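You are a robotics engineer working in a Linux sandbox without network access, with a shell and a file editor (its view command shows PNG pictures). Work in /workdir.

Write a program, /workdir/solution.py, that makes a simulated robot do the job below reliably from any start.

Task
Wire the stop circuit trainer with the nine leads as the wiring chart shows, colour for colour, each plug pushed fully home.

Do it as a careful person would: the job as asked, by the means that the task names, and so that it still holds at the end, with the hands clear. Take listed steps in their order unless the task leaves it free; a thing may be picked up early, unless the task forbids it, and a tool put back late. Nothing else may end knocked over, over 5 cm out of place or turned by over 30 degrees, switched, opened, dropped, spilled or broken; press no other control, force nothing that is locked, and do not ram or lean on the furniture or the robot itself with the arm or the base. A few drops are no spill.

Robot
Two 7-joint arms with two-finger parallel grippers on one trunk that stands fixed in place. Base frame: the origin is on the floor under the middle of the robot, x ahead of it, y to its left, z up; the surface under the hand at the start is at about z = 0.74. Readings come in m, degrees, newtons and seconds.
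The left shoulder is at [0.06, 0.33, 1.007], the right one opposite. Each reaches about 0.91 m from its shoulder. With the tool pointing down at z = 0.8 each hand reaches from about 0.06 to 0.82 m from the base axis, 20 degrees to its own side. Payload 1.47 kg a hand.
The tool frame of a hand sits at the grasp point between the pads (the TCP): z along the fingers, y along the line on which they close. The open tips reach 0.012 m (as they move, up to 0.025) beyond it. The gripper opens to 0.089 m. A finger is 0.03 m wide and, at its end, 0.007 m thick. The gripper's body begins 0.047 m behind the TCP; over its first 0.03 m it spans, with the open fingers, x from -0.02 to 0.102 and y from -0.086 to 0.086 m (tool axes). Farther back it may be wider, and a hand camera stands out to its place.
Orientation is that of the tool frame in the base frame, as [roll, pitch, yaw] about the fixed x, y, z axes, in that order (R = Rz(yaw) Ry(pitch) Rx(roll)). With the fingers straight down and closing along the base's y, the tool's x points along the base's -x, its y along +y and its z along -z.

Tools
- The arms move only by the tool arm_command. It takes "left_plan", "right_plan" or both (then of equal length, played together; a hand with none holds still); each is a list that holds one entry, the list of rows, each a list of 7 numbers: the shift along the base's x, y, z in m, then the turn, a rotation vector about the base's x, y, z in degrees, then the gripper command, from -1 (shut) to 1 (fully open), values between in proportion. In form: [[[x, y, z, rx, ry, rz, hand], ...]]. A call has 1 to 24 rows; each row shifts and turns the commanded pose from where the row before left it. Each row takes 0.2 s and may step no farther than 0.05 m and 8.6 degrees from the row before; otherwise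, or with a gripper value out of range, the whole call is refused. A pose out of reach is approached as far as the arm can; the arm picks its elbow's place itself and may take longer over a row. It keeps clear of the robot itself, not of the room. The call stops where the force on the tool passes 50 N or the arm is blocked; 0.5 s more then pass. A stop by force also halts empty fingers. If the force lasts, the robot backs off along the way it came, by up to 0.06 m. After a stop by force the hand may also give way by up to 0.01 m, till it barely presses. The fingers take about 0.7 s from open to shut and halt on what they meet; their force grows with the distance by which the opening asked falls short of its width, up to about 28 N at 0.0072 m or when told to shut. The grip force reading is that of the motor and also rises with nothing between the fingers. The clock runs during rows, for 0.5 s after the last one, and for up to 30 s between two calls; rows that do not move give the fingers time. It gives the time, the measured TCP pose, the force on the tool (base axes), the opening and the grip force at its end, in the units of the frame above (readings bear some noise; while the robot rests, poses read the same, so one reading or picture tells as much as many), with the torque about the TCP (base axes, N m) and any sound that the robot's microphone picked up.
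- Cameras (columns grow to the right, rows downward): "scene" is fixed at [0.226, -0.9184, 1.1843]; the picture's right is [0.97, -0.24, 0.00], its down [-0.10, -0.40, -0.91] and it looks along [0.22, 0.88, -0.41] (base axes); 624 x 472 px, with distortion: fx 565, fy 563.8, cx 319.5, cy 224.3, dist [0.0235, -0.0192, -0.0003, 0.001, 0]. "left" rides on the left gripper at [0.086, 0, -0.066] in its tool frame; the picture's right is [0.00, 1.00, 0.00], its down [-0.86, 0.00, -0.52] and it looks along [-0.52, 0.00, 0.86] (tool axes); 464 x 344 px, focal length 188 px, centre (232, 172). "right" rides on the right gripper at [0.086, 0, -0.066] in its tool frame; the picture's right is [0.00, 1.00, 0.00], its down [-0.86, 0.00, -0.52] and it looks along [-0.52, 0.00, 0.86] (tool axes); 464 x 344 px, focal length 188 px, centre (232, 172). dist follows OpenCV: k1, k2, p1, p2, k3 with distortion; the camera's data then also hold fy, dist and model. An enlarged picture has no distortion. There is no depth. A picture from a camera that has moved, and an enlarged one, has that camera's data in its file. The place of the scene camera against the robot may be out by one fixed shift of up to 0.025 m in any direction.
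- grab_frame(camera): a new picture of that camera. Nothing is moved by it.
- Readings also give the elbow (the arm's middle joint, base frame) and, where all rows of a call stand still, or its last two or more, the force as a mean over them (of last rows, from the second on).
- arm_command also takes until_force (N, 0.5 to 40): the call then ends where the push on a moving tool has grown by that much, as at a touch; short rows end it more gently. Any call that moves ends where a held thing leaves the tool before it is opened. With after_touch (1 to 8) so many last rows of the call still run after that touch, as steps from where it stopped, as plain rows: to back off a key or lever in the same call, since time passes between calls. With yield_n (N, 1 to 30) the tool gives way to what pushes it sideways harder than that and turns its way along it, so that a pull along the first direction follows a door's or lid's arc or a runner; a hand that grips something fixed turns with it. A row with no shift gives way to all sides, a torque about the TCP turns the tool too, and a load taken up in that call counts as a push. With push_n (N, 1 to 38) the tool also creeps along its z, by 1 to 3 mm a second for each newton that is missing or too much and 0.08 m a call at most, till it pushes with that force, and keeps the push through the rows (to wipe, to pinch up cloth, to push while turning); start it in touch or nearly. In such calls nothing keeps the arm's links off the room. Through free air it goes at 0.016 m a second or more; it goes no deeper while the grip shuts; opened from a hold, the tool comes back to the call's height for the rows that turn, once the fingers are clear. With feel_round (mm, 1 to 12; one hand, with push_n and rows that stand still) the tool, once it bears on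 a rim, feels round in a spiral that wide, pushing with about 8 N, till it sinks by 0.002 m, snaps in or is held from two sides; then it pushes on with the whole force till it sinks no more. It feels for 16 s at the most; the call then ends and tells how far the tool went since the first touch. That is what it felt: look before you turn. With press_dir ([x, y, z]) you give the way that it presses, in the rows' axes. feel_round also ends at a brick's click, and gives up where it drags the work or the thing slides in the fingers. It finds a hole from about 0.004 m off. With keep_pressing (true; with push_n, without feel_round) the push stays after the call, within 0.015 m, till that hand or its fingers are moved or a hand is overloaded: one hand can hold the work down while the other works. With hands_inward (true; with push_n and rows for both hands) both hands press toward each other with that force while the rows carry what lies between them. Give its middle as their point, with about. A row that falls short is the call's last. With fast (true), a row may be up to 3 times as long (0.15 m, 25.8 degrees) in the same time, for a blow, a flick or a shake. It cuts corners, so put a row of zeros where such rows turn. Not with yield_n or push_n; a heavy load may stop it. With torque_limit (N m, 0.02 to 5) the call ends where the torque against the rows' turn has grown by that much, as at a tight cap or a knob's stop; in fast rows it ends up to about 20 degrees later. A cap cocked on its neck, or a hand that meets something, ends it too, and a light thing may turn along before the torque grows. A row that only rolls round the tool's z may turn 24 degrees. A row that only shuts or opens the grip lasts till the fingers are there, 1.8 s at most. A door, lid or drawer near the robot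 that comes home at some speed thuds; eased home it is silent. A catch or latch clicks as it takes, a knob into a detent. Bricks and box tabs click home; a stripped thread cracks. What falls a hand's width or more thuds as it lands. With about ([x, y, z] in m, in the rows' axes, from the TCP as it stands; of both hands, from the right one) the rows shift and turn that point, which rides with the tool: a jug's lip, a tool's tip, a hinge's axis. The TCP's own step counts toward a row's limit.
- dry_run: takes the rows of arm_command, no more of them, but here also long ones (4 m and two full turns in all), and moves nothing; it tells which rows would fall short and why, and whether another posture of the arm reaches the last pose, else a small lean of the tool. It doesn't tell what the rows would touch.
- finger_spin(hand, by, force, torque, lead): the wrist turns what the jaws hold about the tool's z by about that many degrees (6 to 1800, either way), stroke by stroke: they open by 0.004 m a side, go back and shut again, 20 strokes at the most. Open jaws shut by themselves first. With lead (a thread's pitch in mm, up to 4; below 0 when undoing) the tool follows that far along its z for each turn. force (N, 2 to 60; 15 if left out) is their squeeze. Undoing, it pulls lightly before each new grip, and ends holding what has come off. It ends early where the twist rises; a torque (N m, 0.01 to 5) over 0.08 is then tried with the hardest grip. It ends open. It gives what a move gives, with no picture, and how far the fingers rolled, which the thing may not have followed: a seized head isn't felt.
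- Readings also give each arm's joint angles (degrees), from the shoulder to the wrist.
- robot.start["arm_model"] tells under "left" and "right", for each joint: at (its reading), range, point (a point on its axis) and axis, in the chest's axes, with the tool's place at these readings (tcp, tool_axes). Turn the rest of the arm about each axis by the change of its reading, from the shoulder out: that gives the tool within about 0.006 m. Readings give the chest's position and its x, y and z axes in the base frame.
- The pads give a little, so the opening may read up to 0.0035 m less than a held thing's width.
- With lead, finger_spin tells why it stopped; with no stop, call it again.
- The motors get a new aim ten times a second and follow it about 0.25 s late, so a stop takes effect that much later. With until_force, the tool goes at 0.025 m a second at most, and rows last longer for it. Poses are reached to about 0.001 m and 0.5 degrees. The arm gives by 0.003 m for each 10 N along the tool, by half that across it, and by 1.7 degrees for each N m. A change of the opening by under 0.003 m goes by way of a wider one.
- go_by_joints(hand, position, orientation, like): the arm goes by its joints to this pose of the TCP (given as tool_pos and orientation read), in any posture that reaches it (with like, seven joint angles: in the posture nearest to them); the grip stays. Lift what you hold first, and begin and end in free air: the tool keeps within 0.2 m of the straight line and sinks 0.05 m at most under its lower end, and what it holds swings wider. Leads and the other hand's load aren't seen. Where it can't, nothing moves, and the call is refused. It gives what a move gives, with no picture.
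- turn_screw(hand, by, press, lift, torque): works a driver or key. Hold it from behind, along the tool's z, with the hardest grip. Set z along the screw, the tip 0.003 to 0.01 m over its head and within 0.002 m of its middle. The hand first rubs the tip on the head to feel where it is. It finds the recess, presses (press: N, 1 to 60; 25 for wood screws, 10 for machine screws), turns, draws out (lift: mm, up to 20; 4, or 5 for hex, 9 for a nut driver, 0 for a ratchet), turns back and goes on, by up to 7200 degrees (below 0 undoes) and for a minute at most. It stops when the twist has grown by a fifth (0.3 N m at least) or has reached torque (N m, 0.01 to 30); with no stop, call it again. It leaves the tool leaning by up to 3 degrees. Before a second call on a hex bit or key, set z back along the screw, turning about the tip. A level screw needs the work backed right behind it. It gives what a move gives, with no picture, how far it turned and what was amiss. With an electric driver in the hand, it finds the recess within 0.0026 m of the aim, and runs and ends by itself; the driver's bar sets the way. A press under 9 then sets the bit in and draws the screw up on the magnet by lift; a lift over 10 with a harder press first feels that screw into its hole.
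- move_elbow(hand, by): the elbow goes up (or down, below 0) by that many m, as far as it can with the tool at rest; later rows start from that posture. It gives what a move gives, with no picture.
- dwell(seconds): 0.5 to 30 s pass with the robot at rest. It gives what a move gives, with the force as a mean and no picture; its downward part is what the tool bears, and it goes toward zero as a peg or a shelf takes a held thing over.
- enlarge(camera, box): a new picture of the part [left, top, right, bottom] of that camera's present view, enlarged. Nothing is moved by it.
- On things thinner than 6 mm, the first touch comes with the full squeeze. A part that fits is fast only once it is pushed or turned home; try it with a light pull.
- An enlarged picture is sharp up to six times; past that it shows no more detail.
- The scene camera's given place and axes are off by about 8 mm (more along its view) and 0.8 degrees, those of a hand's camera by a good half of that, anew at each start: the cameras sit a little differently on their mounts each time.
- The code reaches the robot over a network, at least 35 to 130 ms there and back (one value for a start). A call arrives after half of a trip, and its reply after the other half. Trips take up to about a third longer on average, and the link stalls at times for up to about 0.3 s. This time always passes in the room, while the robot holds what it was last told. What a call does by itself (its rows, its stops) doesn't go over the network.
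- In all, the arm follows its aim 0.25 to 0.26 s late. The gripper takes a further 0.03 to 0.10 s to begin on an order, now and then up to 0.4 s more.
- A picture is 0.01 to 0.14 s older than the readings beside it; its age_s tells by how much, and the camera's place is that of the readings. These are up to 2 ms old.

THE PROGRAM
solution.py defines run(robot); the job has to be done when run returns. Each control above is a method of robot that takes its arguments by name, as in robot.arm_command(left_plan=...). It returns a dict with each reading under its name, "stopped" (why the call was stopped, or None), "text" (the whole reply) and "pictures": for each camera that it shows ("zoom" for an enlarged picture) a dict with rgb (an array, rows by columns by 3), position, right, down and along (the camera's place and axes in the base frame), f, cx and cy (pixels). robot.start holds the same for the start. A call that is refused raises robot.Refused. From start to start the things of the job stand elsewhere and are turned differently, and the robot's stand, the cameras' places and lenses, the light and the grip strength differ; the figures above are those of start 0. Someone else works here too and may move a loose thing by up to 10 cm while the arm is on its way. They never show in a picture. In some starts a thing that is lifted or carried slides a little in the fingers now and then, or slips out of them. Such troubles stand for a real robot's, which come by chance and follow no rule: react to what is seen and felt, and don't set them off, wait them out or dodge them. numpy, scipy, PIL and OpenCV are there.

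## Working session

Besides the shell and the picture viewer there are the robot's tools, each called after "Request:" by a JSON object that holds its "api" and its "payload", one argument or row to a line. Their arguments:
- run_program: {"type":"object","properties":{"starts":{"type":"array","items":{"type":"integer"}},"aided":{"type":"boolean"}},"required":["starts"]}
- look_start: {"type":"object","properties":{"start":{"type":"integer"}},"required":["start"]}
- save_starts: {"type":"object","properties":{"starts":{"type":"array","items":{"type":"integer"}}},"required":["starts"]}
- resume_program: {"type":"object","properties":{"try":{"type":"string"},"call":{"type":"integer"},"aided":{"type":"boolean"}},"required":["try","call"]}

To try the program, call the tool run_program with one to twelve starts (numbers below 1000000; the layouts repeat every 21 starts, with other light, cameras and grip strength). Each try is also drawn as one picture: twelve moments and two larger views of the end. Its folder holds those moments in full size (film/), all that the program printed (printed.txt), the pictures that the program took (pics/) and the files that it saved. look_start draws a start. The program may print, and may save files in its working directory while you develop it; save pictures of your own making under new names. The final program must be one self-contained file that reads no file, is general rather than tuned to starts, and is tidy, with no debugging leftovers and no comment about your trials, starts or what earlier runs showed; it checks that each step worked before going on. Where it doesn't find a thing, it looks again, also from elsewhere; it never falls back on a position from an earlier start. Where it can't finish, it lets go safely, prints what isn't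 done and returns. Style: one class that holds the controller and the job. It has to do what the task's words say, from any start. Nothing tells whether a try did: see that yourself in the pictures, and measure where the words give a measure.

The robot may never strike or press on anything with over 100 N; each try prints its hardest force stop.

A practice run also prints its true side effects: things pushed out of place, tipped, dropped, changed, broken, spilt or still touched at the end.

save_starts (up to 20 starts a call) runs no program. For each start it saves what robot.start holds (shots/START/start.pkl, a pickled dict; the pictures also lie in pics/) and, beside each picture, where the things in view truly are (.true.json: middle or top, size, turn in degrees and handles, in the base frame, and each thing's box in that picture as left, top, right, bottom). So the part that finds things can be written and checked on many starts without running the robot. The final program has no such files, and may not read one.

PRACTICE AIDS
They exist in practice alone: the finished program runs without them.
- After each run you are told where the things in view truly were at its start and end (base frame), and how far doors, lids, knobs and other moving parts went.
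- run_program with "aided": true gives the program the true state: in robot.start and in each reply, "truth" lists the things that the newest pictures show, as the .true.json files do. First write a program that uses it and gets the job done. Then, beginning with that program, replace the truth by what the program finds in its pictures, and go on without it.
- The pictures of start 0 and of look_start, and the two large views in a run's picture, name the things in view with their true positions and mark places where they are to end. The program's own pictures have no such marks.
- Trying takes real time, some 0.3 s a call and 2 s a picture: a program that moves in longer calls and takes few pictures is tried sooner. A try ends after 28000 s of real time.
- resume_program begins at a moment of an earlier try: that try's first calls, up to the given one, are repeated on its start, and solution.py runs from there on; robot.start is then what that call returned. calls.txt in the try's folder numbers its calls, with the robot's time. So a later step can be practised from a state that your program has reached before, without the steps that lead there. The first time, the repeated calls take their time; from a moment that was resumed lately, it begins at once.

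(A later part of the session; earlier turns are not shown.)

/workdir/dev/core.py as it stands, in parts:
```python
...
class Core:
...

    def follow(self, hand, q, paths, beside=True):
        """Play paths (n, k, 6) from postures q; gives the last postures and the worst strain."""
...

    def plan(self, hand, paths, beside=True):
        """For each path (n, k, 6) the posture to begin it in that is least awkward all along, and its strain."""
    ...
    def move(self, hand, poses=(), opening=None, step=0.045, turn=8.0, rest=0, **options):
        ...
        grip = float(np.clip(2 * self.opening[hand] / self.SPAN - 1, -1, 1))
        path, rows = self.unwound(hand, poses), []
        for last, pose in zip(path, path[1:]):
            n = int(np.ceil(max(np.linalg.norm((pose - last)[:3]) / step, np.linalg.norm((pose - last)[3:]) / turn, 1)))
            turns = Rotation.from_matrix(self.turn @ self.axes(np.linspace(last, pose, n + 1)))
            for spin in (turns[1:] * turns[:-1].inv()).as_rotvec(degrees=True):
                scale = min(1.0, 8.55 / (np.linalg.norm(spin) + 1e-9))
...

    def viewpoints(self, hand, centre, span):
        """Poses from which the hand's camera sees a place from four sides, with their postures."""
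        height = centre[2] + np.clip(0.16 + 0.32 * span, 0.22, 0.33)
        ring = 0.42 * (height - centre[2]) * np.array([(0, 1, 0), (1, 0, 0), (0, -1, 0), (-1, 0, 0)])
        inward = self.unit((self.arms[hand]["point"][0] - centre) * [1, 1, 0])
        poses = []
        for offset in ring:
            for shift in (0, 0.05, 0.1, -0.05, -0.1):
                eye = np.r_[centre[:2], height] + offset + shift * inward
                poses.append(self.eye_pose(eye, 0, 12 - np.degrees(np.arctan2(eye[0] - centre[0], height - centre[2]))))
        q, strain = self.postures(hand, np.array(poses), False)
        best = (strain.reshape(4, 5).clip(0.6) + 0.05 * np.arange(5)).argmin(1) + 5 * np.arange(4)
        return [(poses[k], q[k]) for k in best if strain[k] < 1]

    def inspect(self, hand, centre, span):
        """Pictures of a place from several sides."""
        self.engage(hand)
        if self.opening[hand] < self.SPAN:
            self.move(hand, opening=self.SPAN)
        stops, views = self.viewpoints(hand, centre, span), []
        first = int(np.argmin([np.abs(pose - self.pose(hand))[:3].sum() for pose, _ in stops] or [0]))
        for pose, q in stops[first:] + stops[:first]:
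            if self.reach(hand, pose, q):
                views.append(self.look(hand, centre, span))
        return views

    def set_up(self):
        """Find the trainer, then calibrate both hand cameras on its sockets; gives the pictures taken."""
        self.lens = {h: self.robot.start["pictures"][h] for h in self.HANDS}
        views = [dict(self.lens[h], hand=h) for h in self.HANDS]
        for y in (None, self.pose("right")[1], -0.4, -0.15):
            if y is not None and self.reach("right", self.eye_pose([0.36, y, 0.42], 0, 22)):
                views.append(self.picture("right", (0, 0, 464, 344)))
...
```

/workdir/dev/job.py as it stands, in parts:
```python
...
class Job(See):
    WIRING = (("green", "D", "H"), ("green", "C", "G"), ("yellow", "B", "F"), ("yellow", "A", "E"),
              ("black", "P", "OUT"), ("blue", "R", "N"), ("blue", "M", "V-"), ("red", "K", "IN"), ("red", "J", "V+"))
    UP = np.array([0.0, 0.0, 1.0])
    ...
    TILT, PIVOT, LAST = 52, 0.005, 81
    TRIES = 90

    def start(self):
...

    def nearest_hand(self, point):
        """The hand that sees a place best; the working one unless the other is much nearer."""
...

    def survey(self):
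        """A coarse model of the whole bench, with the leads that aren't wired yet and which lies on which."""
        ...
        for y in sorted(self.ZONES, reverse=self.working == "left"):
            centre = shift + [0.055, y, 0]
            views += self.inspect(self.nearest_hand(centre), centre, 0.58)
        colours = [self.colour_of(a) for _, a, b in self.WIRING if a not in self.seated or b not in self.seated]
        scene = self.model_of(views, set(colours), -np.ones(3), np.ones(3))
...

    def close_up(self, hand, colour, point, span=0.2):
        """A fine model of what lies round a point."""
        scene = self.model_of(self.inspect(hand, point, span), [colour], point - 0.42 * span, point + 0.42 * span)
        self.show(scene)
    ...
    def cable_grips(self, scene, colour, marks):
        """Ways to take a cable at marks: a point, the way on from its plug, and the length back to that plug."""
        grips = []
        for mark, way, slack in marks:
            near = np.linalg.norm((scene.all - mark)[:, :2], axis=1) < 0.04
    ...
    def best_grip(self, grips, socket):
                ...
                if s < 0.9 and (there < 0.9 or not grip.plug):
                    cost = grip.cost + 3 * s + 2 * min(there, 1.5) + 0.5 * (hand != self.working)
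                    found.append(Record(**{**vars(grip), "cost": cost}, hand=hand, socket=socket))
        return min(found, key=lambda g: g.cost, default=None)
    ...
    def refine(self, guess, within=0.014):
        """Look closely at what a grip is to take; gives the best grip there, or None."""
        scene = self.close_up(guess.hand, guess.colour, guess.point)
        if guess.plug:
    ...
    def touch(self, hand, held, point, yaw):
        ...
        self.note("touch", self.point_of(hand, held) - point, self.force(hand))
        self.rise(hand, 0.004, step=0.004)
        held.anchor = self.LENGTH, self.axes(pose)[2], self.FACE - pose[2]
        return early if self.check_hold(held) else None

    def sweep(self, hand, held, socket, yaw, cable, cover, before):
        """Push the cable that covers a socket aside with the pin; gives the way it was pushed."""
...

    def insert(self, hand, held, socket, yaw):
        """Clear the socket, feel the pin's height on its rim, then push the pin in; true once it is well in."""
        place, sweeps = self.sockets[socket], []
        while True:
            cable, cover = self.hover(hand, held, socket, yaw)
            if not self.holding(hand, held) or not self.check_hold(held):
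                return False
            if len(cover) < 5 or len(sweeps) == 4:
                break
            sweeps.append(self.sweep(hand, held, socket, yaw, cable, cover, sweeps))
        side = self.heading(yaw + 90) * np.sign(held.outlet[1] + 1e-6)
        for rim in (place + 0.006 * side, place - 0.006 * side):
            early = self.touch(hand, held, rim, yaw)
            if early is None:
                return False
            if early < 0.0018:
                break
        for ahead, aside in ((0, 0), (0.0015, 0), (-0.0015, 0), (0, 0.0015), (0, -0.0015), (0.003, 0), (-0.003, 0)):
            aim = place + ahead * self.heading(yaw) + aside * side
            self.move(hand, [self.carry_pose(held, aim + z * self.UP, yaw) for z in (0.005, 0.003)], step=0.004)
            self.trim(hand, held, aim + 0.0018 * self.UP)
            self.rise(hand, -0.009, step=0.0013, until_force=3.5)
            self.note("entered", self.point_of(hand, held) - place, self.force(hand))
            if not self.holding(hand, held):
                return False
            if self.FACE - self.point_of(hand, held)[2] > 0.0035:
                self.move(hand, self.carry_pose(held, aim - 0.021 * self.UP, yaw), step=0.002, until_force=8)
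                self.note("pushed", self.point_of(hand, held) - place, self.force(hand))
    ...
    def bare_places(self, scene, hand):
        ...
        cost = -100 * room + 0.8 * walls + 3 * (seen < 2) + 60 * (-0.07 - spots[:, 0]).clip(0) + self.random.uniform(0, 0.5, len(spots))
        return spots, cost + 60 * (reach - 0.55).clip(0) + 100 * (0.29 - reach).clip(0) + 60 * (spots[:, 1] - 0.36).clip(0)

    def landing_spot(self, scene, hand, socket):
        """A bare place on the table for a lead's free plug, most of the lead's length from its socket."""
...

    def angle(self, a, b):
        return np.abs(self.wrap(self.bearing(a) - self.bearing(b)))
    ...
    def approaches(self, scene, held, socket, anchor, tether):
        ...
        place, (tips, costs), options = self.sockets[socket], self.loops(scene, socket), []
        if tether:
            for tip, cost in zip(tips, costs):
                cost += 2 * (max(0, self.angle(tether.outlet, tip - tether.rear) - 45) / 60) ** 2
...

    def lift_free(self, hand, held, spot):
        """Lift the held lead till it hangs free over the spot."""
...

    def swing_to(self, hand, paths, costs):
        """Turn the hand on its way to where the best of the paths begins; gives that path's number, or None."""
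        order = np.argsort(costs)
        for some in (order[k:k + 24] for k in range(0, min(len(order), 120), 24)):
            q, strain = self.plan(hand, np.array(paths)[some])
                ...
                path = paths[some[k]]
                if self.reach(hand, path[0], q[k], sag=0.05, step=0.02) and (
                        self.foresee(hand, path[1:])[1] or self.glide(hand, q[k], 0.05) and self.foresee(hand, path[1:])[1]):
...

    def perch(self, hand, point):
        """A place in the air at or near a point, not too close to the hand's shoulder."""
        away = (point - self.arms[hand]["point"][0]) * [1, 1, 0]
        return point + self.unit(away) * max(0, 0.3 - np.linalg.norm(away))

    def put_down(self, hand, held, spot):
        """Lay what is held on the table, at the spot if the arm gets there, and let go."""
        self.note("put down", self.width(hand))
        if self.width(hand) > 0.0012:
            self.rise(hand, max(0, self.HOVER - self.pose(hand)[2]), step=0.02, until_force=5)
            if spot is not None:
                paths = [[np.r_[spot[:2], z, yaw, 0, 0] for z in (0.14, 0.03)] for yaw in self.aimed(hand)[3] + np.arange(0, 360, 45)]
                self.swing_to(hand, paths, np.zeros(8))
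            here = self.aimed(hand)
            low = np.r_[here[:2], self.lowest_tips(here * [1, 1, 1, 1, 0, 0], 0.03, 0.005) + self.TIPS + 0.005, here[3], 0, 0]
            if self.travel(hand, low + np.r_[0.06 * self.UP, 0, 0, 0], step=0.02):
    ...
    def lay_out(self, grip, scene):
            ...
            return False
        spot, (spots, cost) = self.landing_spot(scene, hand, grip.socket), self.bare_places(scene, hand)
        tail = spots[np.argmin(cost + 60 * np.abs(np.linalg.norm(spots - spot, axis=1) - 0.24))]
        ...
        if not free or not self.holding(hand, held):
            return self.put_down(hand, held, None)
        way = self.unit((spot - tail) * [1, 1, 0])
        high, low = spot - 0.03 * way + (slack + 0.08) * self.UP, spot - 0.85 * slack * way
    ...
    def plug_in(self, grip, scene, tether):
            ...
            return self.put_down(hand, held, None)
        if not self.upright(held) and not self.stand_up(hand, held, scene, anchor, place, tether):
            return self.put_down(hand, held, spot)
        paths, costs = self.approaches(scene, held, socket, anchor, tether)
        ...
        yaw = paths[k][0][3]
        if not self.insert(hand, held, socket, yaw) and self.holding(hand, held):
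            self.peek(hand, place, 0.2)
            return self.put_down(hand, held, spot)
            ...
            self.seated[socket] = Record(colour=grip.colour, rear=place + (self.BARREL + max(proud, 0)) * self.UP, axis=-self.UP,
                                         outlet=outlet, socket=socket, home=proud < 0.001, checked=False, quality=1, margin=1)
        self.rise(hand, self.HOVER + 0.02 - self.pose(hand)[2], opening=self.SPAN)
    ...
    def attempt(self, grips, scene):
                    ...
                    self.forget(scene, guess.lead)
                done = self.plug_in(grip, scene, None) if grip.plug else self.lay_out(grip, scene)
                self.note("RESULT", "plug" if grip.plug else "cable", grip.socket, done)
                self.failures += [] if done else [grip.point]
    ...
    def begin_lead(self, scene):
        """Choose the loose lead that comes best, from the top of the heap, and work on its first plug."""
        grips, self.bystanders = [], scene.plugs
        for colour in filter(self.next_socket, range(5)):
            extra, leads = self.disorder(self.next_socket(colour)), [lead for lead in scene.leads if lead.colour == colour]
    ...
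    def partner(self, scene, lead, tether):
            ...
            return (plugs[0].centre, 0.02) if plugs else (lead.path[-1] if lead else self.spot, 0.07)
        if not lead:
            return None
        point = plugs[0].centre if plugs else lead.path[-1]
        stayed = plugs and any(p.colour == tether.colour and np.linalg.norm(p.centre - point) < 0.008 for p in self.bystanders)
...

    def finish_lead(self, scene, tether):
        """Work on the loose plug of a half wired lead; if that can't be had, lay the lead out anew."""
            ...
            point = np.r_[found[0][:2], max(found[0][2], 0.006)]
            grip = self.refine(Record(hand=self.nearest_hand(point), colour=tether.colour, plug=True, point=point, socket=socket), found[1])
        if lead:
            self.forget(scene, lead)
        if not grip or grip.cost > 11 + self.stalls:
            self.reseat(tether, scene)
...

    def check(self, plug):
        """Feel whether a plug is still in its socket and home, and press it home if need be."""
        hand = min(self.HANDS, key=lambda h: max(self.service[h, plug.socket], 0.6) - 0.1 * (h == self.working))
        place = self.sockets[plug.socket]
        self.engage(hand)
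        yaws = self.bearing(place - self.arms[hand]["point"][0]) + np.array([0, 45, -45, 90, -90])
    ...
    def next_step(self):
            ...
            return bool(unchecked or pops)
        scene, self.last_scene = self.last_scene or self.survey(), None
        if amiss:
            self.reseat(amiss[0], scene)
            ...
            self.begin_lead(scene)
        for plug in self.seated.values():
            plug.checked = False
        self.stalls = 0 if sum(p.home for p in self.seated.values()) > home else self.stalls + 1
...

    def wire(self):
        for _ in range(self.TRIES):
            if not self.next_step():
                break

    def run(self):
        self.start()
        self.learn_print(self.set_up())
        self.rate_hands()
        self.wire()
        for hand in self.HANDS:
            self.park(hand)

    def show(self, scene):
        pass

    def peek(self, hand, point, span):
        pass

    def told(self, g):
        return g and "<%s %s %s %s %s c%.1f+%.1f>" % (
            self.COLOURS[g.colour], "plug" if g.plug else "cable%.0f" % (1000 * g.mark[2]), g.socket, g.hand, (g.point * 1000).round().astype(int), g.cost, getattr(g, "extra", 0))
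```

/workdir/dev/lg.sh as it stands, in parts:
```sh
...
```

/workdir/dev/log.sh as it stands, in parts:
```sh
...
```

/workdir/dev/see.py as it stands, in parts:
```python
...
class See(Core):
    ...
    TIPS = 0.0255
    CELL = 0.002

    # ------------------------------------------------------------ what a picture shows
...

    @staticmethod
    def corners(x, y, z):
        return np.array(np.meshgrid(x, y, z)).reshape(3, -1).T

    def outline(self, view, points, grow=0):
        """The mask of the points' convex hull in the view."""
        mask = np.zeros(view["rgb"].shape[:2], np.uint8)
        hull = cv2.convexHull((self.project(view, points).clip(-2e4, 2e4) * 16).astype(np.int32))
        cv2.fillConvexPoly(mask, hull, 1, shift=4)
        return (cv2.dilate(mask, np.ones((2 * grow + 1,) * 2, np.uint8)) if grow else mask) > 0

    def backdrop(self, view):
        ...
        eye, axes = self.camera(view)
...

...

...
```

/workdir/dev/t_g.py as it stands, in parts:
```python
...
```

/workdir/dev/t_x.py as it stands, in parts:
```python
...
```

View /workdir/pics/a.png

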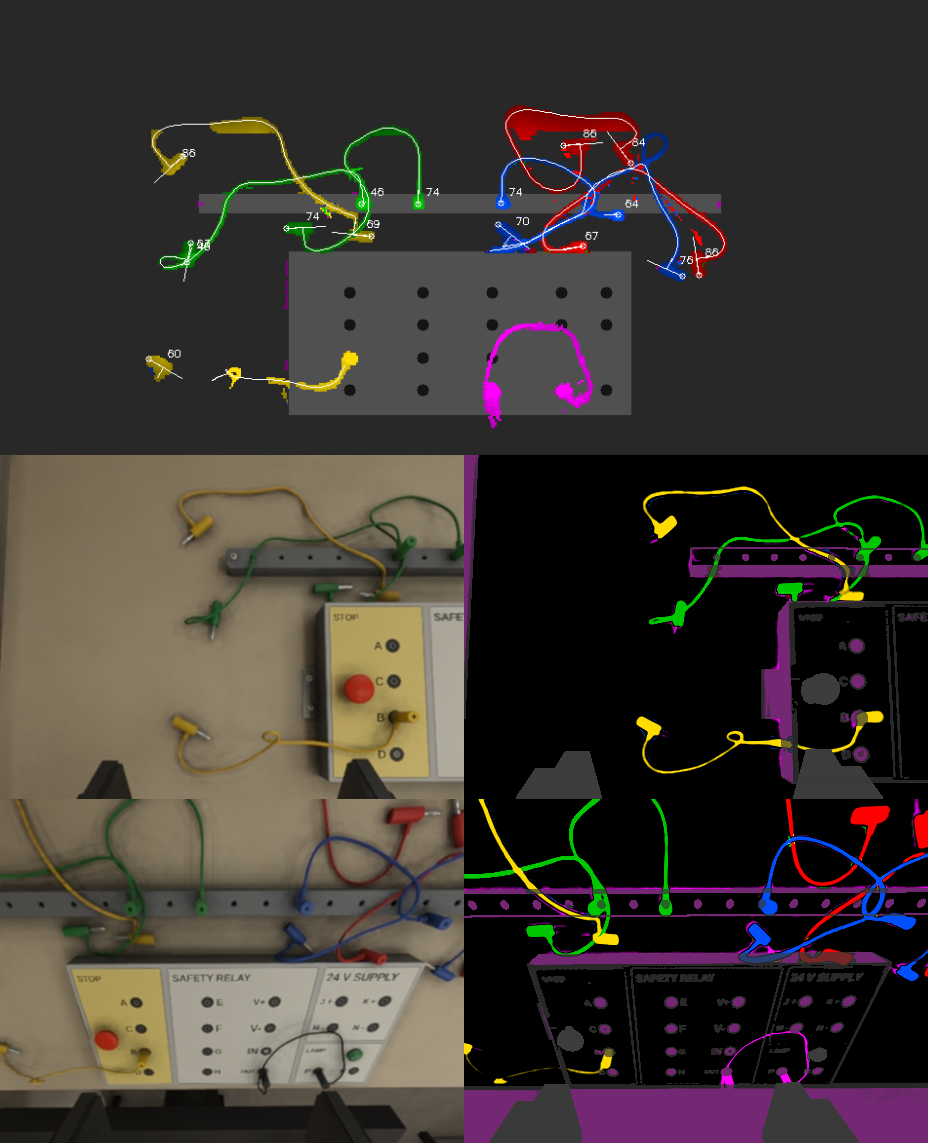

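```bash
cd /workdir/dev; python - <<'EOF'
def sub(s,a,b):
    assert s.count(a)==1,(s.count(a),a)
    return s.replace(a,b)
def between(s,a,b,new):
    i=s.index(a); j=s.index(b,i); return s[:i]+new+s[j:]
# ---------------- core
s=open('core.py').read()
s=between(s,'    def follow(self','    def plan(self','''    def walk(self, hand, q, paths):
        """The postures that paths (n, k, 6) lead through from postures q, and by how much they fall short."""
        for a, b in zip(paths.swapaxes(0, 1)[:-1], paths.swapaxes(0, 1)[1:]):
            n = int(np.ceil(max(np.abs(b - a)[:, :3].max() / 0.06, np.abs(b - a)[:, 3:].max() / 15, 1)))
            for k in range(1, n + 1):
                pose = a + (b - a) * k / n
                q, miss = self.inverse(hand, pose[:, :3], self.axes(pose), q, 3)
                yield q, miss

    def follow(self, hand, q, paths, beside=True):
        """Play paths from postures q; gives the last postures and the worst strain."""
        worst = np.zeros(len(paths))
        for q, miss in self.walk(hand, q, paths):
            worst = np.maximum(worst, self.strain(hand, q, beside) + 9 * (miss > 0.004))
        return q, worst

    def meets_wall(self, hand, path):
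        """Whether the arm would come against the wall on a path."""
        now = self.joints(hand)[None]
        centres, radii = self.balls(hand, np.vstack([now, *(q for q, _ in self.walk(hand, now, path[None]))]))
        gaps = (self.wall - centres[..., 1] - radii).min(1)
        return gaps.min() < min(0, gaps[0] - 0.005)

''')
s=sub(s,'''        path, rows = self.unwound(hand, poses), []
''','''        path, rows = self.unwound(hand, poses), []
        if np.ptp(path[:, :3], axis=0).max() > 0.04 and self.meets_wall(hand, path):
            self.note("WALL", path[[0, -1]])
            return False
''')
s=between(s,'    def viewpoints(self','    def set_up(self','''    def viewpoints(self, hand, centre, span):
        """Poses from which the hand's camera sees a place from four sides, with their postures, and how far from ideal they are."""
        height = np.clip(0.16 + 0.32 * span, 0.22, 0.33)
        inward = self.unit((self.arms[hand]["point"][0] - centre) * [1, 1, 0])
        shifts, yaws = self.corners((0, 0.05, 0.1, -0.05, -0.1), (0, 70, -70) if span < 0.3 else (0,), (0,)).T[:2]
        poses = []
        for side in self.heading(np.array([90, 0, -90, 180])):
            for shift, yaw in zip(shifts, yaws):
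                offset = 0.42 * height * side + shift * inward
                tilt = 12 - np.degrees(np.arctan2(offset @ self.heading(yaw), height))
                poses.append(self.eye_pose(centre + offset + [0, 0, height], yaw, tilt))
        q, strain = self.postures(hand, np.array(poses), False)
        unfit = (strain >= 1) | (q[:, 3] > np.radians(163)) & (np.abs(q[:, 2]) > 0.5)
        costs = (strain.clip(0.6) / 10 - 0.06 + 9 * unfit).reshape(4, -1) + np.abs(shifts) + 0.03 * (yaws != 0)
        best = costs.argmin(1) + len(shifts) * np.arange(4)
        return [(poses[k], q[k]) for k in best if not unfit[k]], costs.min(1).clip(0, 0.25).sum()

    def inspect(self, centre, span, favourite):
        """Pictures of a place from several sides, by the favourite hand unless the other sees it much better."""
        options = {hand: self.viewpoints(hand, centre, span) for hand in self.HANDS}
        hand = min(self.HANDS, key=lambda h: options[h][1] + 0.16 * (h != favourite))
        self.engage(hand)
        if self.opening[hand] < self.SPAN:
            self.move(hand, opening=self.SPAN)
        stops, views = options[hand][0], []
        first = int(np.argmin([np.abs(pose - self.pose(hand))[:3].sum() for pose, _ in stops] or [0]))
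        for pose, q in stops[first:] + stops[:first]:
            if self.reach(hand, pose, q):
                views.append(self.look(hand, centre, span))
        return views

''')
s=sub(s,'''    @staticmethod
    def axes(pose):''','''    @staticmethod
    def corners(x, y, z):
        return np.array(np.meshgrid(x, y, z)).reshape(3, -1).T

    @staticmethod
    def axes(pose):''')
open('core.py','w').write(s)
# ---------------- see
s=open('see.py').read()
s=sub(s,'''    @staticmethod
    def corners(x, y, z):
        return np.array(np.meshgrid(x, y, z)).reshape(3, -1).T

''','')
s=between(s,'    def trace(self','            for n, (mouths, outward','''    def grow(self, scene, colour, points, ways, costs):
        """Follow a cable on from points; yields step by step the likeliest paths, their ways and their doubts."""
        tree, paths = cKDTree(np.vstack([scene.points[colour], [9, 9, 9]])), points[:, None]
        bends = np.radians([0] + [10] * 6 + [24] * 10)
        rolls = np.r_[0, np.arange(6) / 6, np.arange(10) / 10] * 2 * np.pi
        while True:
            first, second = self.across(ways)
            new = (np.cos(bends)[:, None] * ways[:, None] + np.sin(bends)[:, None] * (
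                np.cos(rolls)[:, None] * first[:, None] + np.sin(rolls)[:, None] * second[:, None])).reshape(-1, 3)
            points = np.repeat(paths[:, -1], len(bends), 0) + self.STEP * new
            off = (tree.query(points, distance_upper_bound=0.005)[0].clip(0.0012, 0.005) - 0.0012) / 0.0038
            hits, misses = self.poll(scene, colour, points)
            cost = off * np.where(misses > hits + 1, 2.0, 0.8)
            cost += 3 * (points[:, 2] < self.floor(points, -0.002) - 0.001) * (points[:, 0] > self.TABLE[0])
            cost += (costs[:, None] + 0.45 * (bends / bends[-1]) ** 2).ravel()
            if paths.shape[1] > 6:
                back = np.linalg.norm(points[::len(bends), None] - paths[:, :-4], axis=2).min(1)
                cost += 0.6 * np.repeat(back < 0.005, len(bends))
            order = np.argsort(cost)
            cells = np.c_[np.round(points[order] / 0.005), np.round(new[order] * 1.5)] @ 1000.0 ** np.arange(-3, 3)
            keep = order[np.sort(np.unique(cells, return_index=True)[1])[:200]]
            paths, ways, costs = np.concatenate([paths[keep // len(bends)], points[keep, None]], 1), new[keep], cost[keep]
            yield paths, ways, costs

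    def trace(self, scene, plug, ends):
        """Follow the cable from a plug; gives the doubt and the path to each of the other plugs, and last to nowhere."""
        found, ends = [(np.inf, None)] * (len(ends) + 1), [self.mouths(end) for end in ends]
        for k, (paths, ways, costs) in zip(range(1, 80), self.grow(scene, plug.colour, *self.mouths(plug))):
            length = k * self.STEP + 0.024
''')
s=sub(s,"    CELL = 0.002\n","    CELL, STEP = 0.002, 0.005\n")
s=sub(s,'''    def settle(self''','''    def caught(self, scene, place):
        """The cable that runs under the plug in a socket: its colour, the side it passes on, and its two strands."""
        spokes, bends, best = np.arange(0, 360, 15), np.arange(-15, 46, 15), (0.0028, None)
        starts = place + 0.004 * self.heading(spokes) + [0, 0, 0.002]
        ways = self.heading(spokes[:, None, None] + np.outer([1, -1], 90 + bends))
        probes = starts[:, None, None, None] + ways[..., None, :] * np.arange(0.008, 0.021, 0.003)[:, None]
        for colour, points in enumerate(scene.points):
            off = cKDTree(np.vstack([points, [9, 9, 9]]) * [1, 1, 0.6]).query(probes * [1, 1, 0.6])[0].clip(0, 0.005).mean(3) + 1e-5 * np.abs(bends)
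            k = off.min(2).mean(1).argmin()
            if off[k].min(1).mean() < best[0]:
                best = off[k].min(1).mean(), (colour, k, ways[k, [0, 1], off[k].argmin(1)])
        self.note("caught", best)
        if best[1] is None:
            return None
        colour, k, ways = best[1]
        strands = [next(itertools.islice(self.grow(scene, colour, starts[k, None], way[None], np.zeros(1)), 14, None))[0][0] for way in ways]
        return colour, self.heading(spokes[k]), strands

    def settle(self''')
open('see.py','w').write(s)
# ---------------- job
s=open('job.py').read()
s=sub(s,'("red", "K", "IN"), ("red", "J", "V+"))','("red", "J", "V+"), ("red", "K", "IN"))')
s=between(s,'    def nearest_hand(self','    def survey(self','')
s=sub(s,'''            centre = shift + [0.055, y, 0]
            views += self.inspect(self.nearest_hand(centre), centre, 0.58)
''','''            views += self.inspect(shift + [0.055, y, 0], 0.58, self.working)
''')
s=sub(s,'self.inspect(hand, point, span), [colour], point','self.inspect(point, span, hand), colours, point')
s=sub(s,'def close_up(self, hand, colour, point, span=0.2):','def close_up(self, hand, colours, point, span=0.2):')
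s=sub(s,'self.close_up(guess.hand, guess.colour, guess.point)','self.close_up(guess.hand, [guess.colour], guess.point)')
s=sub(s,'''                    cost = grip.cost + 3 * s + 2 * min(there, 1.5) + 0.5 * (hand != self.working)
''','''                    far = max(0, np.linalg.norm((self.sockets[socket] - self.arms[hand]["point"][0])[:2]) - 0.5)
                    cost = grip.cost + 3 * s + 2 * min(there, 1.5) + min(15 * far, 2) + 0.5 * (hand != self.working)
''')
s=between(s,'    def insert(self','            self.rise(hand, -0.009','''    def insert(self, hand, held, socket, yaw):
        """Clear the socket, feel the pin's height on its rim, then push the pin in; true once it is well in."""
        place, sweeps = self.sockets[socket], []
        while True:
            cable, cover = self.hover(hand, held, socket, yaw)
            if not self.holding(hand, held) or not self.check_hold(held):
                return False
            if len(cover) < 5 or len(sweeps) == 2:
                break
            sweeps.append(self.sweep(hand, held, socket, yaw, cable, cover, sweeps))
        side, covered = self.heading(yaw + 90) * np.sign(held.outlet[1] + 1e-6), len(cover) >= 5
        if covered:
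            side = np.r_[np.linalg.eigh(np.cov(cable[np.linalg.norm(cable, axis=1) < 0.016].T))[1][:, 0], 0]
            side *= np.sign(1e-6 - side[:2] @ cover.mean(0))
        for rim in (place + 0.006 * side, place - 0.006 * side):
            early = self.touch(hand, held, rim, yaw)
            if early is None:
                return False
            if early < 0.0018:
                break
        for ahead, aside in ((0, 0), (0.0015, 0), (-0.0015, 0), (0, 0.0015), (0, -0.0015), (0.003, 0), (-0.003, 0)):
            aim = place + ahead * self.heading(yaw) + aside * self.heading(yaw + 90)
            self.move(hand, [self.carry_pose(held, (rim if covered else aim) + z * self.UP, yaw) for z in (0.005, 0.003)], step=0.004)
            if covered:
                self.trim(hand, held, rim + 0.0012 * self.UP)
            self.trim(hand, held, aim + (0.0012 if covered else 0.0018) * self.UP)
''')
s=sub(s,'''            self.rise(hand, 0.004, step=0.004)
        return False

    def feel_top''','''            self.rise(hand, 0.004, step=0.004)
        self.rise(hand, 0.04, step=0.015)
        return False

    def feel_top''')
s=sub(s,'cost + 60 * (reach - 0.55).clip(0) + 100','cost + 60 * (reach - 0.55).clip(0) + 200 * (reach - 0.6).clip(0) + 100')
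s=between(s,'    def landing_spot(self','    def angle(self','''    @staticmethod
    def best_few(spots, cost):
        """The best of the spots, and the next best that lie apart from those before."""
        found = []
        for _ in range(4):
            found.append(spots[cost.argmin()])
            cost = cost + 99 * (np.linalg.norm(spots - found[-1], axis=1) < 0.07)
        return found

    def landing_spots(self, scene, hand, socket):
        """Bare places on the table for a lead's free plug, most of the lead's length from its socket."""
        spots, cost = self.bare_places(scene, hand)
        place = self.sockets[socket]
        far = np.linalg.norm((spots - place)[:, :2], axis=1)
        alike = cKDTree(np.vstack([[9, 9], scene.all[(scene.colours == self.colour_of(socket)), :2]]))
        crossed = (alike.query(np.linspace(place, spots, 14)[6:, :, :2], 4, distance_upper_bound=0.02)[0][..., -1] < 1).any(0)
        return self.best_few(spots, cost + 1.5 * crossed + 25 * (0.28 - far).clip(0) + 150 * (far - 0.31).clip(0))

''')
s=between(s,'    def lift_free(self','    def swing_to(self','''    def lift_free(self, hand, held, spots, height):
        """Lift the held lead till it hangs free, then lower the hand to a height over one of the spots; gives that, or None."""
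        here, shoulder, paths = self.aimed(hand), self.arms[hand]["point"][0], []
        low, away = np.r_[here[:2], 0.14, here[3:]], (here[:3] - shoulder) * [1, 1, 0]
        for spot, (top, near, far), (tilt, turn) in itertools.product(
                spots, ((0.54, 0.3, 0.6), (0.54, 0.4, 0.5), (0.5, 0.38, 0.44)), ((0, 0), (30, 0), (55, 0), (30, 40), (30, -40))):
            above = shoulder + self.unit(away) * np.clip(np.linalg.norm(away), near, far)
            first = self.wrap(self.bearing(away) + turn - here[3])
            for yaw in here[3] + np.array([first, first - 360 * np.sign(first)]):
                high, end = np.r_[above[:2], top, yaw, tilt, 0], yaw + self.wrap(self.bearing(spot - shoulder) - self.bearing(away))
                paths.append([low, (low + high) / 2, high, np.r_[spot[:2], top, end, tilt, 0], np.r_[spot[:2], height, end, min(tilt, 25), 0]])
        if self.move(hand, low, until_force=5):
            k = self.swing_to(hand, paths, 0.03 * np.arange(len(paths)))
            if k is None:
                return None
            self.note("lift", k, np.round(paths[k][2], 2))
            if self.move(hand, paths[k][1:3], until_force=5):
                if self.move(hand, paths[k][3], step=0.02, rest=4):
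                    self.peek(hand, self.pose(hand)[:3] - 0.25 * self.UP, 0.8)
                    return paths[k][4][:3] * [1, 1, 0] if self.move(hand, paths[k][4], step=0.015) else None
        self.snags += [held.colour] * self.holding(hand, held)
        return None

''')
s=sub(s,'def swing_to(self, hand, paths, costs):','def swing_to(self, hand, paths, costs, sag=0.05):')
s=sub(s,'for k in range(0, min(len(order), 120), 24)):','for k in range(0, min(len(order), 120), 30)):')
s=sub(s,'(order[k:k + 24] for','(order[k:k + 30] for')
s=sub(s,'self.reach(hand, path[0], q[k], sag=0.05, step=0.02)','self.reach(hand, path[0], q[k], sag, 0.02)')
s=between(s,'    def perch(self','            here = self.aimed(hand)\n            low = np.r_[here[:2], self.lowest_tips(here * ','''    def perch(self, hand, point):
        """A place at or near a point, neither close to the hand's shoulder nor far from it."""
        away = (point - self.arms[hand]["point"][0]) * [1, 1, 0]
        return point - away + self.unit(away) * np.clip(np.linalg.norm(away), 0.3, 0.56)

    def put_down(self, hand, spot=None):
        """Lay what is held on the table, at the spot if the arm gets there, and let go."""
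        self.note("put down", self.width(hand))
        if self.width(hand) > 0.0012:
            self.rise(hand, max(0, self.HOVER - self.pose(hand)[2]), step=0.02, until_force=5)
            here, turns = self.aimed(hand), np.arange(-135, 181, 45)
            places = here[:3] if spot is None else spot, self.perch(hand, here[:3]), self.perch(hand, np.zeros(3))
            paths = [[np.r_[place[:2], z, here[3] + turn, 0, 0] for z in (0.14, 0.04)] for place in places for turn in turns]
            self.swing_to(hand, paths, np.add.outer([0, 4, 8], np.abs(turns) / 180).ravel(), 0.12)
''')
s=s.replace('self.put_down(hand, held, None)','self.put_down(hand)').replace('self.put_down(hand, held, spot)','self.put_down(hand, spot)')
s=between(s,'        spot, (spots, cost) = self.landing_spot(','        way = self.unit((spot - tail)','''        spot, (spots, cost) = self.landing_spots(scene, hand, grip.socket)[0], self.bare_places(scene, hand)
        tails = self.best_few(spots, cost + 60 * np.abs(np.linalg.norm(spots - spot, axis=1) - 0.24))
        tail = self.lift_free(hand, held, tails, self.LEAD - slack)
        self.note("lay out", spot, tail, self.width(hand))
        if tail is None or not self.holding(hand, held):
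            return self.put_down(hand)
''')
s=between(s,'''        if tether:
            anchor, spot, here''','        if not self.upright(held) and not self.stand_up','''        spots = self.landing_spots(scene, hand, tether.socket if tether else socket)
        if tether:
            anchor, here = tether.rear, self.aimed(hand)
            nearer = self.unit((anchor - here[:3]) * [1, 1, 0]) * max(0, np.linalg.norm((anchor - here[:3])[:2]) - 0.27)
            spot = spots[0] if self.move(hand, np.r_[(here[:3] + nearer)[:2], self.HOVER, here[3:]], until_force=5) else None
        else:
            anchor = spot = self.lift_free(hand, held, spots, 0.40)
        self.note("spot", spot, self.width(hand))
        if spot is None or not self.holding(hand, held):
            return self.put_down(hand)
        self.spot = spot
''')
s=sub(s,'''        if not self.insert(hand, held, socket, yaw) and self.holding(hand, held):
''','''        if not any(self.insert(hand, held, socket, yaw) or not self.holding(hand, held) for _ in range(2)):
''')
s=sub(s,'home=proud < 0.001, checked=False, quality=1, margin=1)','home=proud < 0.001, checked=False, tugs=0, quality=1, margin=1)')
s=between(s,'        if not lead:\n            return None\n        point = plugs[0].centre','    def finish_lead(self','''        before = np.array([[9, 9, 9], *(p.centre for p in self.bystanders if p.colour == tether.colour)])
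        moved = lambda plug: np.linalg.norm(before - plug.centre, axis=1).min() > 0.008
        self.note("partner", [p.centre for p in plugs], lead and "doubt %.0f margin %.0f" % (lead.doubt, lead.margin), self.spot)
        if plugs and moved(plugs[0]) and lead.margin > 9 - self.stalls:
            return plugs[0].centre, 0.014
        others = np.vstack([[9, 9, 9], *(o.path for o in scene.leads if o is not lead and o.colour == tether.colour and len(o.plugs) == 2)])
        fresh = [p.centre for p in scene.plugs if p.colour == tether.colour and p.quality > 0.55 and moved(p)]
        point = min(fresh + [self.spot + [0, 0, 0.13]], key=lambda p: np.linalg.norm(p - self.spot))
        within = 0.02 if point[2] < 0.12 else 0.075
        if np.linalg.norm((np.vstack([before, others[[-1, 1 % len(others)]]]) - point)[:, :2], axis=1).min() > within + 0.03:
            return point * [1, 1, point[2] < 0.12], within
        return None

''')
s=sub(s,'hand=self.nearest_hand(point), colour','hand=self.working, colour')
s=sub(s,'grip.cost > 11 + self.stalls','grip.cost > 17 + self.stalls')
s=between(s,'    def check(self','        place = self.sockets[plug.socket]\n        self.engage','''    def hand_for(self, socket):
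        return min(self.HANDS, key=lambda h: max(self.service[h, socket], 0.6) - 0.1 * (h == self.working))

    def unpinch(self, plug):
        """Draw the cable that keeps a plug from going home out from under it, and press the plug home."""
        place, plug.tugs = self.sockets[plug.socket], plug.tugs + 1
        scene = self.close_up(self.hand_for(plug.socket), [], place)
        colour, side, strands = self.caught(scene, place) or (0, None, [])
        marks = [(path[k], self.unit(path[k + 1] - path[k - 1]), k * self.STEP) for path in strands for k in range(5, 14)]
        grips = self.cable_grips(scene, colour, marks)
        for grip in grips:
            shift = np.r_[0.03 * side + 0.005 * grip.mark[1] * [1, 1, 0] + 0.002 * self.UP, 0, 0, 0]
            clear = [self.lowest_tips(grip.pose + share * shift, 0.012) < grip.pose[2] - self.TIPS + 0.002 for share in (0.25, 0.5, 0.75, 1)]
            share = np.cumprod(clear).mean()
            grip.end, grip.cost = grip.pose + share * shift, grip.cost + 16 * (1 - share) ** 2
        grip = self.best_grip(grips, plug.socket)
        self.note("UNPINCH", plug.socket, self.told(grip), side)
        if grip:
            self.failures.append(grip.point)
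            if self.descend(grip.hand, grip):
                self.move(grip.hand, opening=0.0)
                self.move(grip.hand, grip.end, step=0.004, until_force=14)
                self.note("tugged", self.pose(grip.hand) - grip.pose, self.force(grip.hand), self.width(grip.hand))
                self.peek(grip.hand, place, 0.2)
            self.let_go(grip.hand, 0.012)
        self.check(plug)

    def check(self, plug):
        """Feel whether a plug is still in its socket and home, and press it home if need be."""
        hand = self.hand_for(plug.socket)
''')
s=between(s,'        scene, self.last_scene = self.last_scene or self.survey(), None\n','        for plug in self.seated.values():\n            plug.checked = False','''        if amiss and amiss[0].tugs < 3:
            self.unpinch(amiss[0])
        elif amiss:
            self.reseat(amiss[0], self.overview())
        elif self.tethers():
            self.finish_lead(self.overview(), self.tethers()[-1])
        elif crossed:
            self.snags = []
            self.reseat(crossed[-1], self.overview(), self.next_socket(crossed[-1].colour))
        else:
            self.begin_lead(self.overview())
''')
s=sub(s,'''    def close_up(self''','''    def overview(self):
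        """The model left from the step before if that still holds, else a new one."""
        scene, self.last_scene = self.last_scene or self.survey(), None
        return scene

    def close_up(self''')
open('job.py','w').write(s)
EOF
sed -i 's/def insp(h,c,sp)/def insp(c,sp,h)/' t_w.py; sed -i 's/def inspect(s,hand,centre,span)/def inspect(s,centre,span,hand)/; s/s.landing_spot(scene,g.hand,g.socket)/s.landing_spots(scene,g.hand,g.socket)[0]/' t_h.py; python t_w.py 028_start106:527; python t_h.py 0 5; grep -n "def partner" -A22 job.py
```

```text
028_start106:527 ['R', 'N', 'K', 'IN', 'D'] y2/10/29 y1/40/29 g2/10/29 g2/27/33 b2/19/24 k1/51/24 t9 [9359, 8901, 10283, 13406, 1973]
0 J K N R  | 
  <blue plug R right [  92 -389    6] c2.8+1.4> <black plug P right [ 46 256   5] c3.2+1.5> <black plug P right [54 22 33] c4.6+2.9>
  spot [ 0.01 -0.5 ] outlet -105.0 c 0.0 gate [ -0.18  -0.39   0.32 -40.67  -0.     0.  ] c 1.5 [(np.float64(11.5), np.int64(0)), (np.float64(0.1), np.int64(24))] t0.2
  t 12 2
5 P K N R  | 
  <yellow cable37 B left [  4 369   7] c1.7+12.4> <black plug P right [ 56 -33  30] c15.4+5.8> <yellow plug B right [ 34 343   6] c15.9+5.8>
  spot [-0.07  0.27] outlet 150.0 c 3.8 gate [ -0.11   0.24   0.33 197.03  -0.     0.  ] c 5.3 [(np.float64(0.4), np.int64(8)), (np.float64(0.5), np.int64(18))] t0.2
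  t 13 1
753:    def partner(self, scene, lead, tether):
754-        """Where the loose plug of a half wired lead is and within what distance, or None if that isn't clear."""
755-        plugs = [p for p in lead.plugs if p is not tether] if lead else []
756-        if not self.next_socket(tether.colour) and sum(p.colour == tether.colour for p in self.tethers()) == 1:
757-            plugs = plugs or sorted([p for p in scene.plugs if p.colour == tether.colour and p.quality > 0.6], key=lambda p: -p.quality)
758-            return (plugs[0].centre, 0.02) if plugs else (lead.path[-1] if lead else self.spot, 0.07)
759-        before = np.array([[9, 9, 9], *(p.centre for p in self.bystanders if p.colour == tether.colour)])
760-        moved = lambda plug: np.linalg.norm(before - plug.centre, axis=1).min() > 0.008
761-        self.note("partner", [p.centre for p in plugs], lead and "doubt %.0f margin %.0f" % (lead.doubt, lead.margin), self.spot)
762-        if plugs and moved(plugs[0]) and lead.margin > 9 - self.stalls:
763-            return plugs[0].centre, 0.014
764-        others = np.vstack([[9, 9, 9], *(o.path for o in scene.leads if o is not lead and o.colour == tether.colour and len(o.plugs) == 2)])
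765-        fresh = [p.centre for p in scene.plugs if p.colour == tether.colour and p.quality > 0.55 and moved(p)]
766-        point = min(fresh + [self.spot + [0, 0, 0.13]], key=lambda p: np.linalg.norm(p - self.spot))
767-        within = 0.02 if point[2] < 0.12 else 0.075
768-        if np.linalg.norm((np.vstack([before, others[[-1, 1 % len(others)]]]) - point)[:, :2], axis=1).min() > within + 0.03:
769-            return point * [1, 1, point[2] < 0.12], within
770-        return None
771-
772-    def finish_lead(self, scene, tether):
773-        """Work on the loose plug of a half wired lead; if that can't be had, lay the lead out anew."""
774-        lead = next((lead for lead in scene.leads if any(p is tether for p in lead.plugs)), None)
775-        if lead and self.stalls < 4 and self.clear_off(scene, lead):
```

```bash
cd /workdir/dev; python - <<'EOF'
def sub(s,a,b):
    assert s.count(a)==1,(s.count(a),a)
    return s.replace(a,b)
def between(s,a,b,new):
    i=s.index(a); j=s.index(b,i); return s[:i]+new+s[j:]
s=open('job.py').read()
s=between(s,'        before = np.array([[9, 9, 9], *(p.centre for p in self.bystanders','    def finish_lead(self','''        rivals = [np.full(3, 9)] + [p.centre for p in self.bystanders if p.colour == tether.colour]
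        clear = lambda point, by: np.linalg.norm(rivals - point, axis=1).min() > by
        self.note("partner", [p.centre for p in plugs], lead and "doubt %.0f margin %.0f" % (lead.doubt, lead.margin), self.spot)
        if plugs and clear(plugs[0].centre, 0.008) and lead.margin > 9 - self.stalls:
            return plugs[0].centre, 0.014
        rivals += [p.centre for o in scene.leads if o is not lead and o.colour == tether.colour and o.doubt < 25 for p in o.plugs]
        near = [p for p in scene.plugs if p.colour == tether.colour and p.quality > 0.55 and np.linalg.norm(p.centre - self.spot) < 0.13]
        guesses = [(p.centre, 0.02) for p in sorted(near, key=lambda p: -p.quality)] + [(self.spot, 0.075)]
        return next(((point, within) for point, within in guesses if clear(point, within + 0.03)), None)

''')
s=sub(s,'        grips, self.bystanders = [], scene.plugs\n','        grips = []\n')
s=sub(s,'''                done = self.plug_in(grip, scene, None) if grip.plug else self.lay_out(grip, scene)
''','''                if grip.plug:
                    self.bystanders = scene.plugs
                done = self.plug_in(grip, scene, None) if grip.plug else self.lay_out(grip, scene)
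''')
s=between(s,'    def wire(self):','    def show(self','''    def wire(self):
        """Work till the job is done, or till it is clear that it can't be."""
        while self.stalls < self.PATIENCE and self.reading["time_s"] < self.TIME:
            try:
                if not self.next_step():
                    return
            except Exception as error:
                print("A step was broken off:", repr(error))
                self.stalls += 1
                self.release()

    def release(self):
        """Lay down whatever a hand still holds."""
        for hand in self.HANDS:
            if self.opening[hand] < self.SPAN:
                self.put_down(hand)

    def run(self):
        self.start()
        views = self.set_up() or self.set_up()
        if not views:
            print("Not done: the trainer wasn't found, so no lead is wired.")
            return
        self.learn_print(views)
        self.rate_hands()
        self.wire()
        for hand in self.HANDS:
            self.park(hand)
        home = [name for name, plug in self.seated.items() if plug.home]
        undone = [f"{colour} {a} to {b}" for colour, a, b in self.WIRING if a not in home or b not in home]
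        print("Not done: " + ", ".join(undone) if undone else "All nine leads are wired, and each plug was felt to be home.")

''')
s=sub(s,'    TRIES = 90\n','    PATIENCE, TIME = 20, 11000\n')
open('job.py','w').write(s)
EOF
cd ..; dev/lg.sh 028_start109 320 470 160 | head -30; ls runs/028_start109/step*; sed -n '345,353p' runs/028_start109/calls.txt | cut -c1-100
```

```text
322 approach (([.03, -.13, .28, 180. , 5.0, . ]), (3.3), (2.7))
347 proud P .0020
350 RESULT plug P True
350 ===== 3 ['IN', 'P'] stalls 2 pops 0
387 RESEAT P <black plug P right [-120 -170 52] c5.1+0.0>
399 spot [.18 -.24 . ] True .0121
400 approach (([.03, -.21, .28, -15.1, -. , . ]), (4.6), (4.6))
407 cover 9 [0, 0, 0, 351, 0] 403
407 sweep [-.006 . . ] [.03 . . ]
420 cover 28 [0, 0, 0, 386, 0] 416
420 sweep [.011 . . ] [-.037 . . ]
435 cover 32 [0, 0, 0, 389, 0] 431
435 sweep [-.006 . . ] [.044 . . ]
448 cover 7 [0, 0, 0, 401, 0] 444
448 sweep [-.006 . . ] [.051 . . ]
463 cover 4 [0, 0, 0, 395, 0] 459
runs/028_start109/step_0043.pkl
runs/028_start109/step_0135.pkl
runs/028_start109/step_0234.pkl
runs/028_start109/step_0264.pkl
runs/028_start109/step_0350.pkl
runs/028_start109/step_0482.pkl
345 642.6 s arm_command
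346 643.6 s arm_command
347 645.2 s arm_command
348 646.0 s arm_command
349 647.0 s arm_command
350 647.1 s enlarge
351 650.6 s go_by_joints
352 651.6 s arm_command
353 651.7 s enlarge
```

```bash
cd /workdir; cat > solution.py <<'EOF'
import sys; sys.path.insert(0,'/workdir/dev')
from rig import *
def run(robot):
    s=T.load('/workdir/runs/028_start109/step_0350.pkl',robot)
    for p in s.seated.values(): p.tugs=0
    s.dump('s.pkl'); go(robot,12,'s.pkl',steps=2)
EOF
```

```text
(no output)
```

Request:
{"api": "resume_program", "payload": {
  "try": "028_start109",
  "call": 350
}}

```text
start 109: the program ran to its end; ended at 818 s after 112 calls; force stops 0; side effects: none; picture: runs/029_start109/film.png
truly, at the start (base frame, m): yellow lead middle [0.528, 0.392, 0.746]; yellow plug middle [0.514, 0.467, 0.746], turned -99.0 degrees; yellow plug middle [0.568, 0.45, 0.746], turned 169.0 degrees; yellow lead middle [0.41, 0.293, 0.764]; yellow plug middle [0.455, 0.39, 0.746], turned -61.0 degrees; yellow plug middle [0.467, 0.217, 0.746], turned 8.0 degrees; green lead middle [0.519, 0.168, 0.758]; green plug middle [0.45, 0.177, 0.747], turned 2.0 degrees; green plug middle [0.439, 0.073, 0.764], turned -33.0 degrees; green lead middle [0.5, 0.17, 0.76]; green plug middle [0.478, 0.113, 0.768], turned -49.0 degrees; green plug middle [0.465, 0.266, 0.746], turned 6.0 degrees; black lead middle [0.491, 0.263, 0.756]; black plug middle [0.393, 0.291, 0.746], turned 97.0 degrees; black plug middle [0.479, 0.328, 0.768], turned -77.0 degrees; blue lead middle [0.356, -0.258, 0.751]
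truly, at the end (base frame, m): yellow lead middle [0.528, 0.392, 0.746]; yellow plug middle [0.514, 0.467, 0.746], turned -97.0 degrees; yellow plug middle [0.568, 0.45, 0.746], turned 162.0 degrees; yellow lead middle [0.41, 0.293, 0.764]; yellow plug middle [0.455, 0.39, 0.746], turned -61.0 degrees; yellow plug middle [0.467, 0.218, 0.746], turned 9.0 degrees; green lead middle [0.539, 0.089, 0.773]; green plug middle [0.467, 0.121, 0.76], turned -12.0 degrees; green plug middle [0.451, 0.094, 0.748], turned -158.0 degrees; green lead middle [0.487, 0.147, 0.762]; green plug middle [0.465, 0.089, 0.75], turned -5.0 degrees; green plug middle [0.464, 0.261, 0.745], turned 20.0 degrees; black lead middle [0.215, 0.028, 0.785]; black plug middle [0.256, 0.021, 0.784], turned 82.0 degrees; black plug middle [0.26, -0.061, 0.781], turned -6.0 degrees; blue lead middle [0.356, -0.258, 0.751]
4 seated; wall min 5 cpu 21
```

```bash
cd /workdir; dev/log.sh 029_start109 0 9999 190; ls runs/029_start109/scenes; cd dev; rm -f ../pics/a.png; python t_g.py 3 0.95 029_start109:$(ls ../runs/029_start109/views | head -6 | sed 's/.pkl//; s/^0*//' | paste -sd,)
```

```text
350 ===== 3 ['IN', 'P'] stalls 2 pops 0
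351 ODDJUMP left [[-3.0, -5.0, 65.0, 128.0, 6.0, 54.0, -121.0], [59.0, -.0, .0, 119.0, 10.0, 67.0, 55.0], [28.0, -.0, 31.0, 119.0, 10.0, 67.0, 54.0]]
361 caught (0.0028, None)
361 UNPINCH P None None
366 proud P -.0005
368 ===== 3 ['IN', 'P'] stalls 0 pops 0
410 refined <black plug OUT left [152 -108 5] c1.2+0.0>
419 descended [-.0004 .0007 -.0004 .1728 -. .2 ] [-.4001 -.0996 -.5 ] False
422 spot [.16 -.11 . ] .0124
423 station 4 (place=([.05 , -.155, . ]), yaw=0, cost=(3.1))
427 pivoted True [3.6 .1968 1.6 ] .0122
431 approach (([-.2 , -.08, .36, -323.3, 9. , . ]), (0.4), (0.4))
438 cover 0 [0, 0, 0, 15, 60] 434
438 hold [-13.1 .1 11.9] angle [1.2 .2] tip [-12.1 .2 59.9] .63 [. . . . .3]
440 touch [-.0002 -.0013 -.0013] [-.5996 .5005 .4 ]
441 hold [-11.5 .1 10.6] angle [.6 .2] tip [-11. .2 58.6] .65 [. . . . .3]
444 entered [.0003 -.0001 -.0058] [-.5999 .1005 3. ]
456 proud OUT .0024
459 RESULT second OUT True
0361.png
0401.png
0410.png
```

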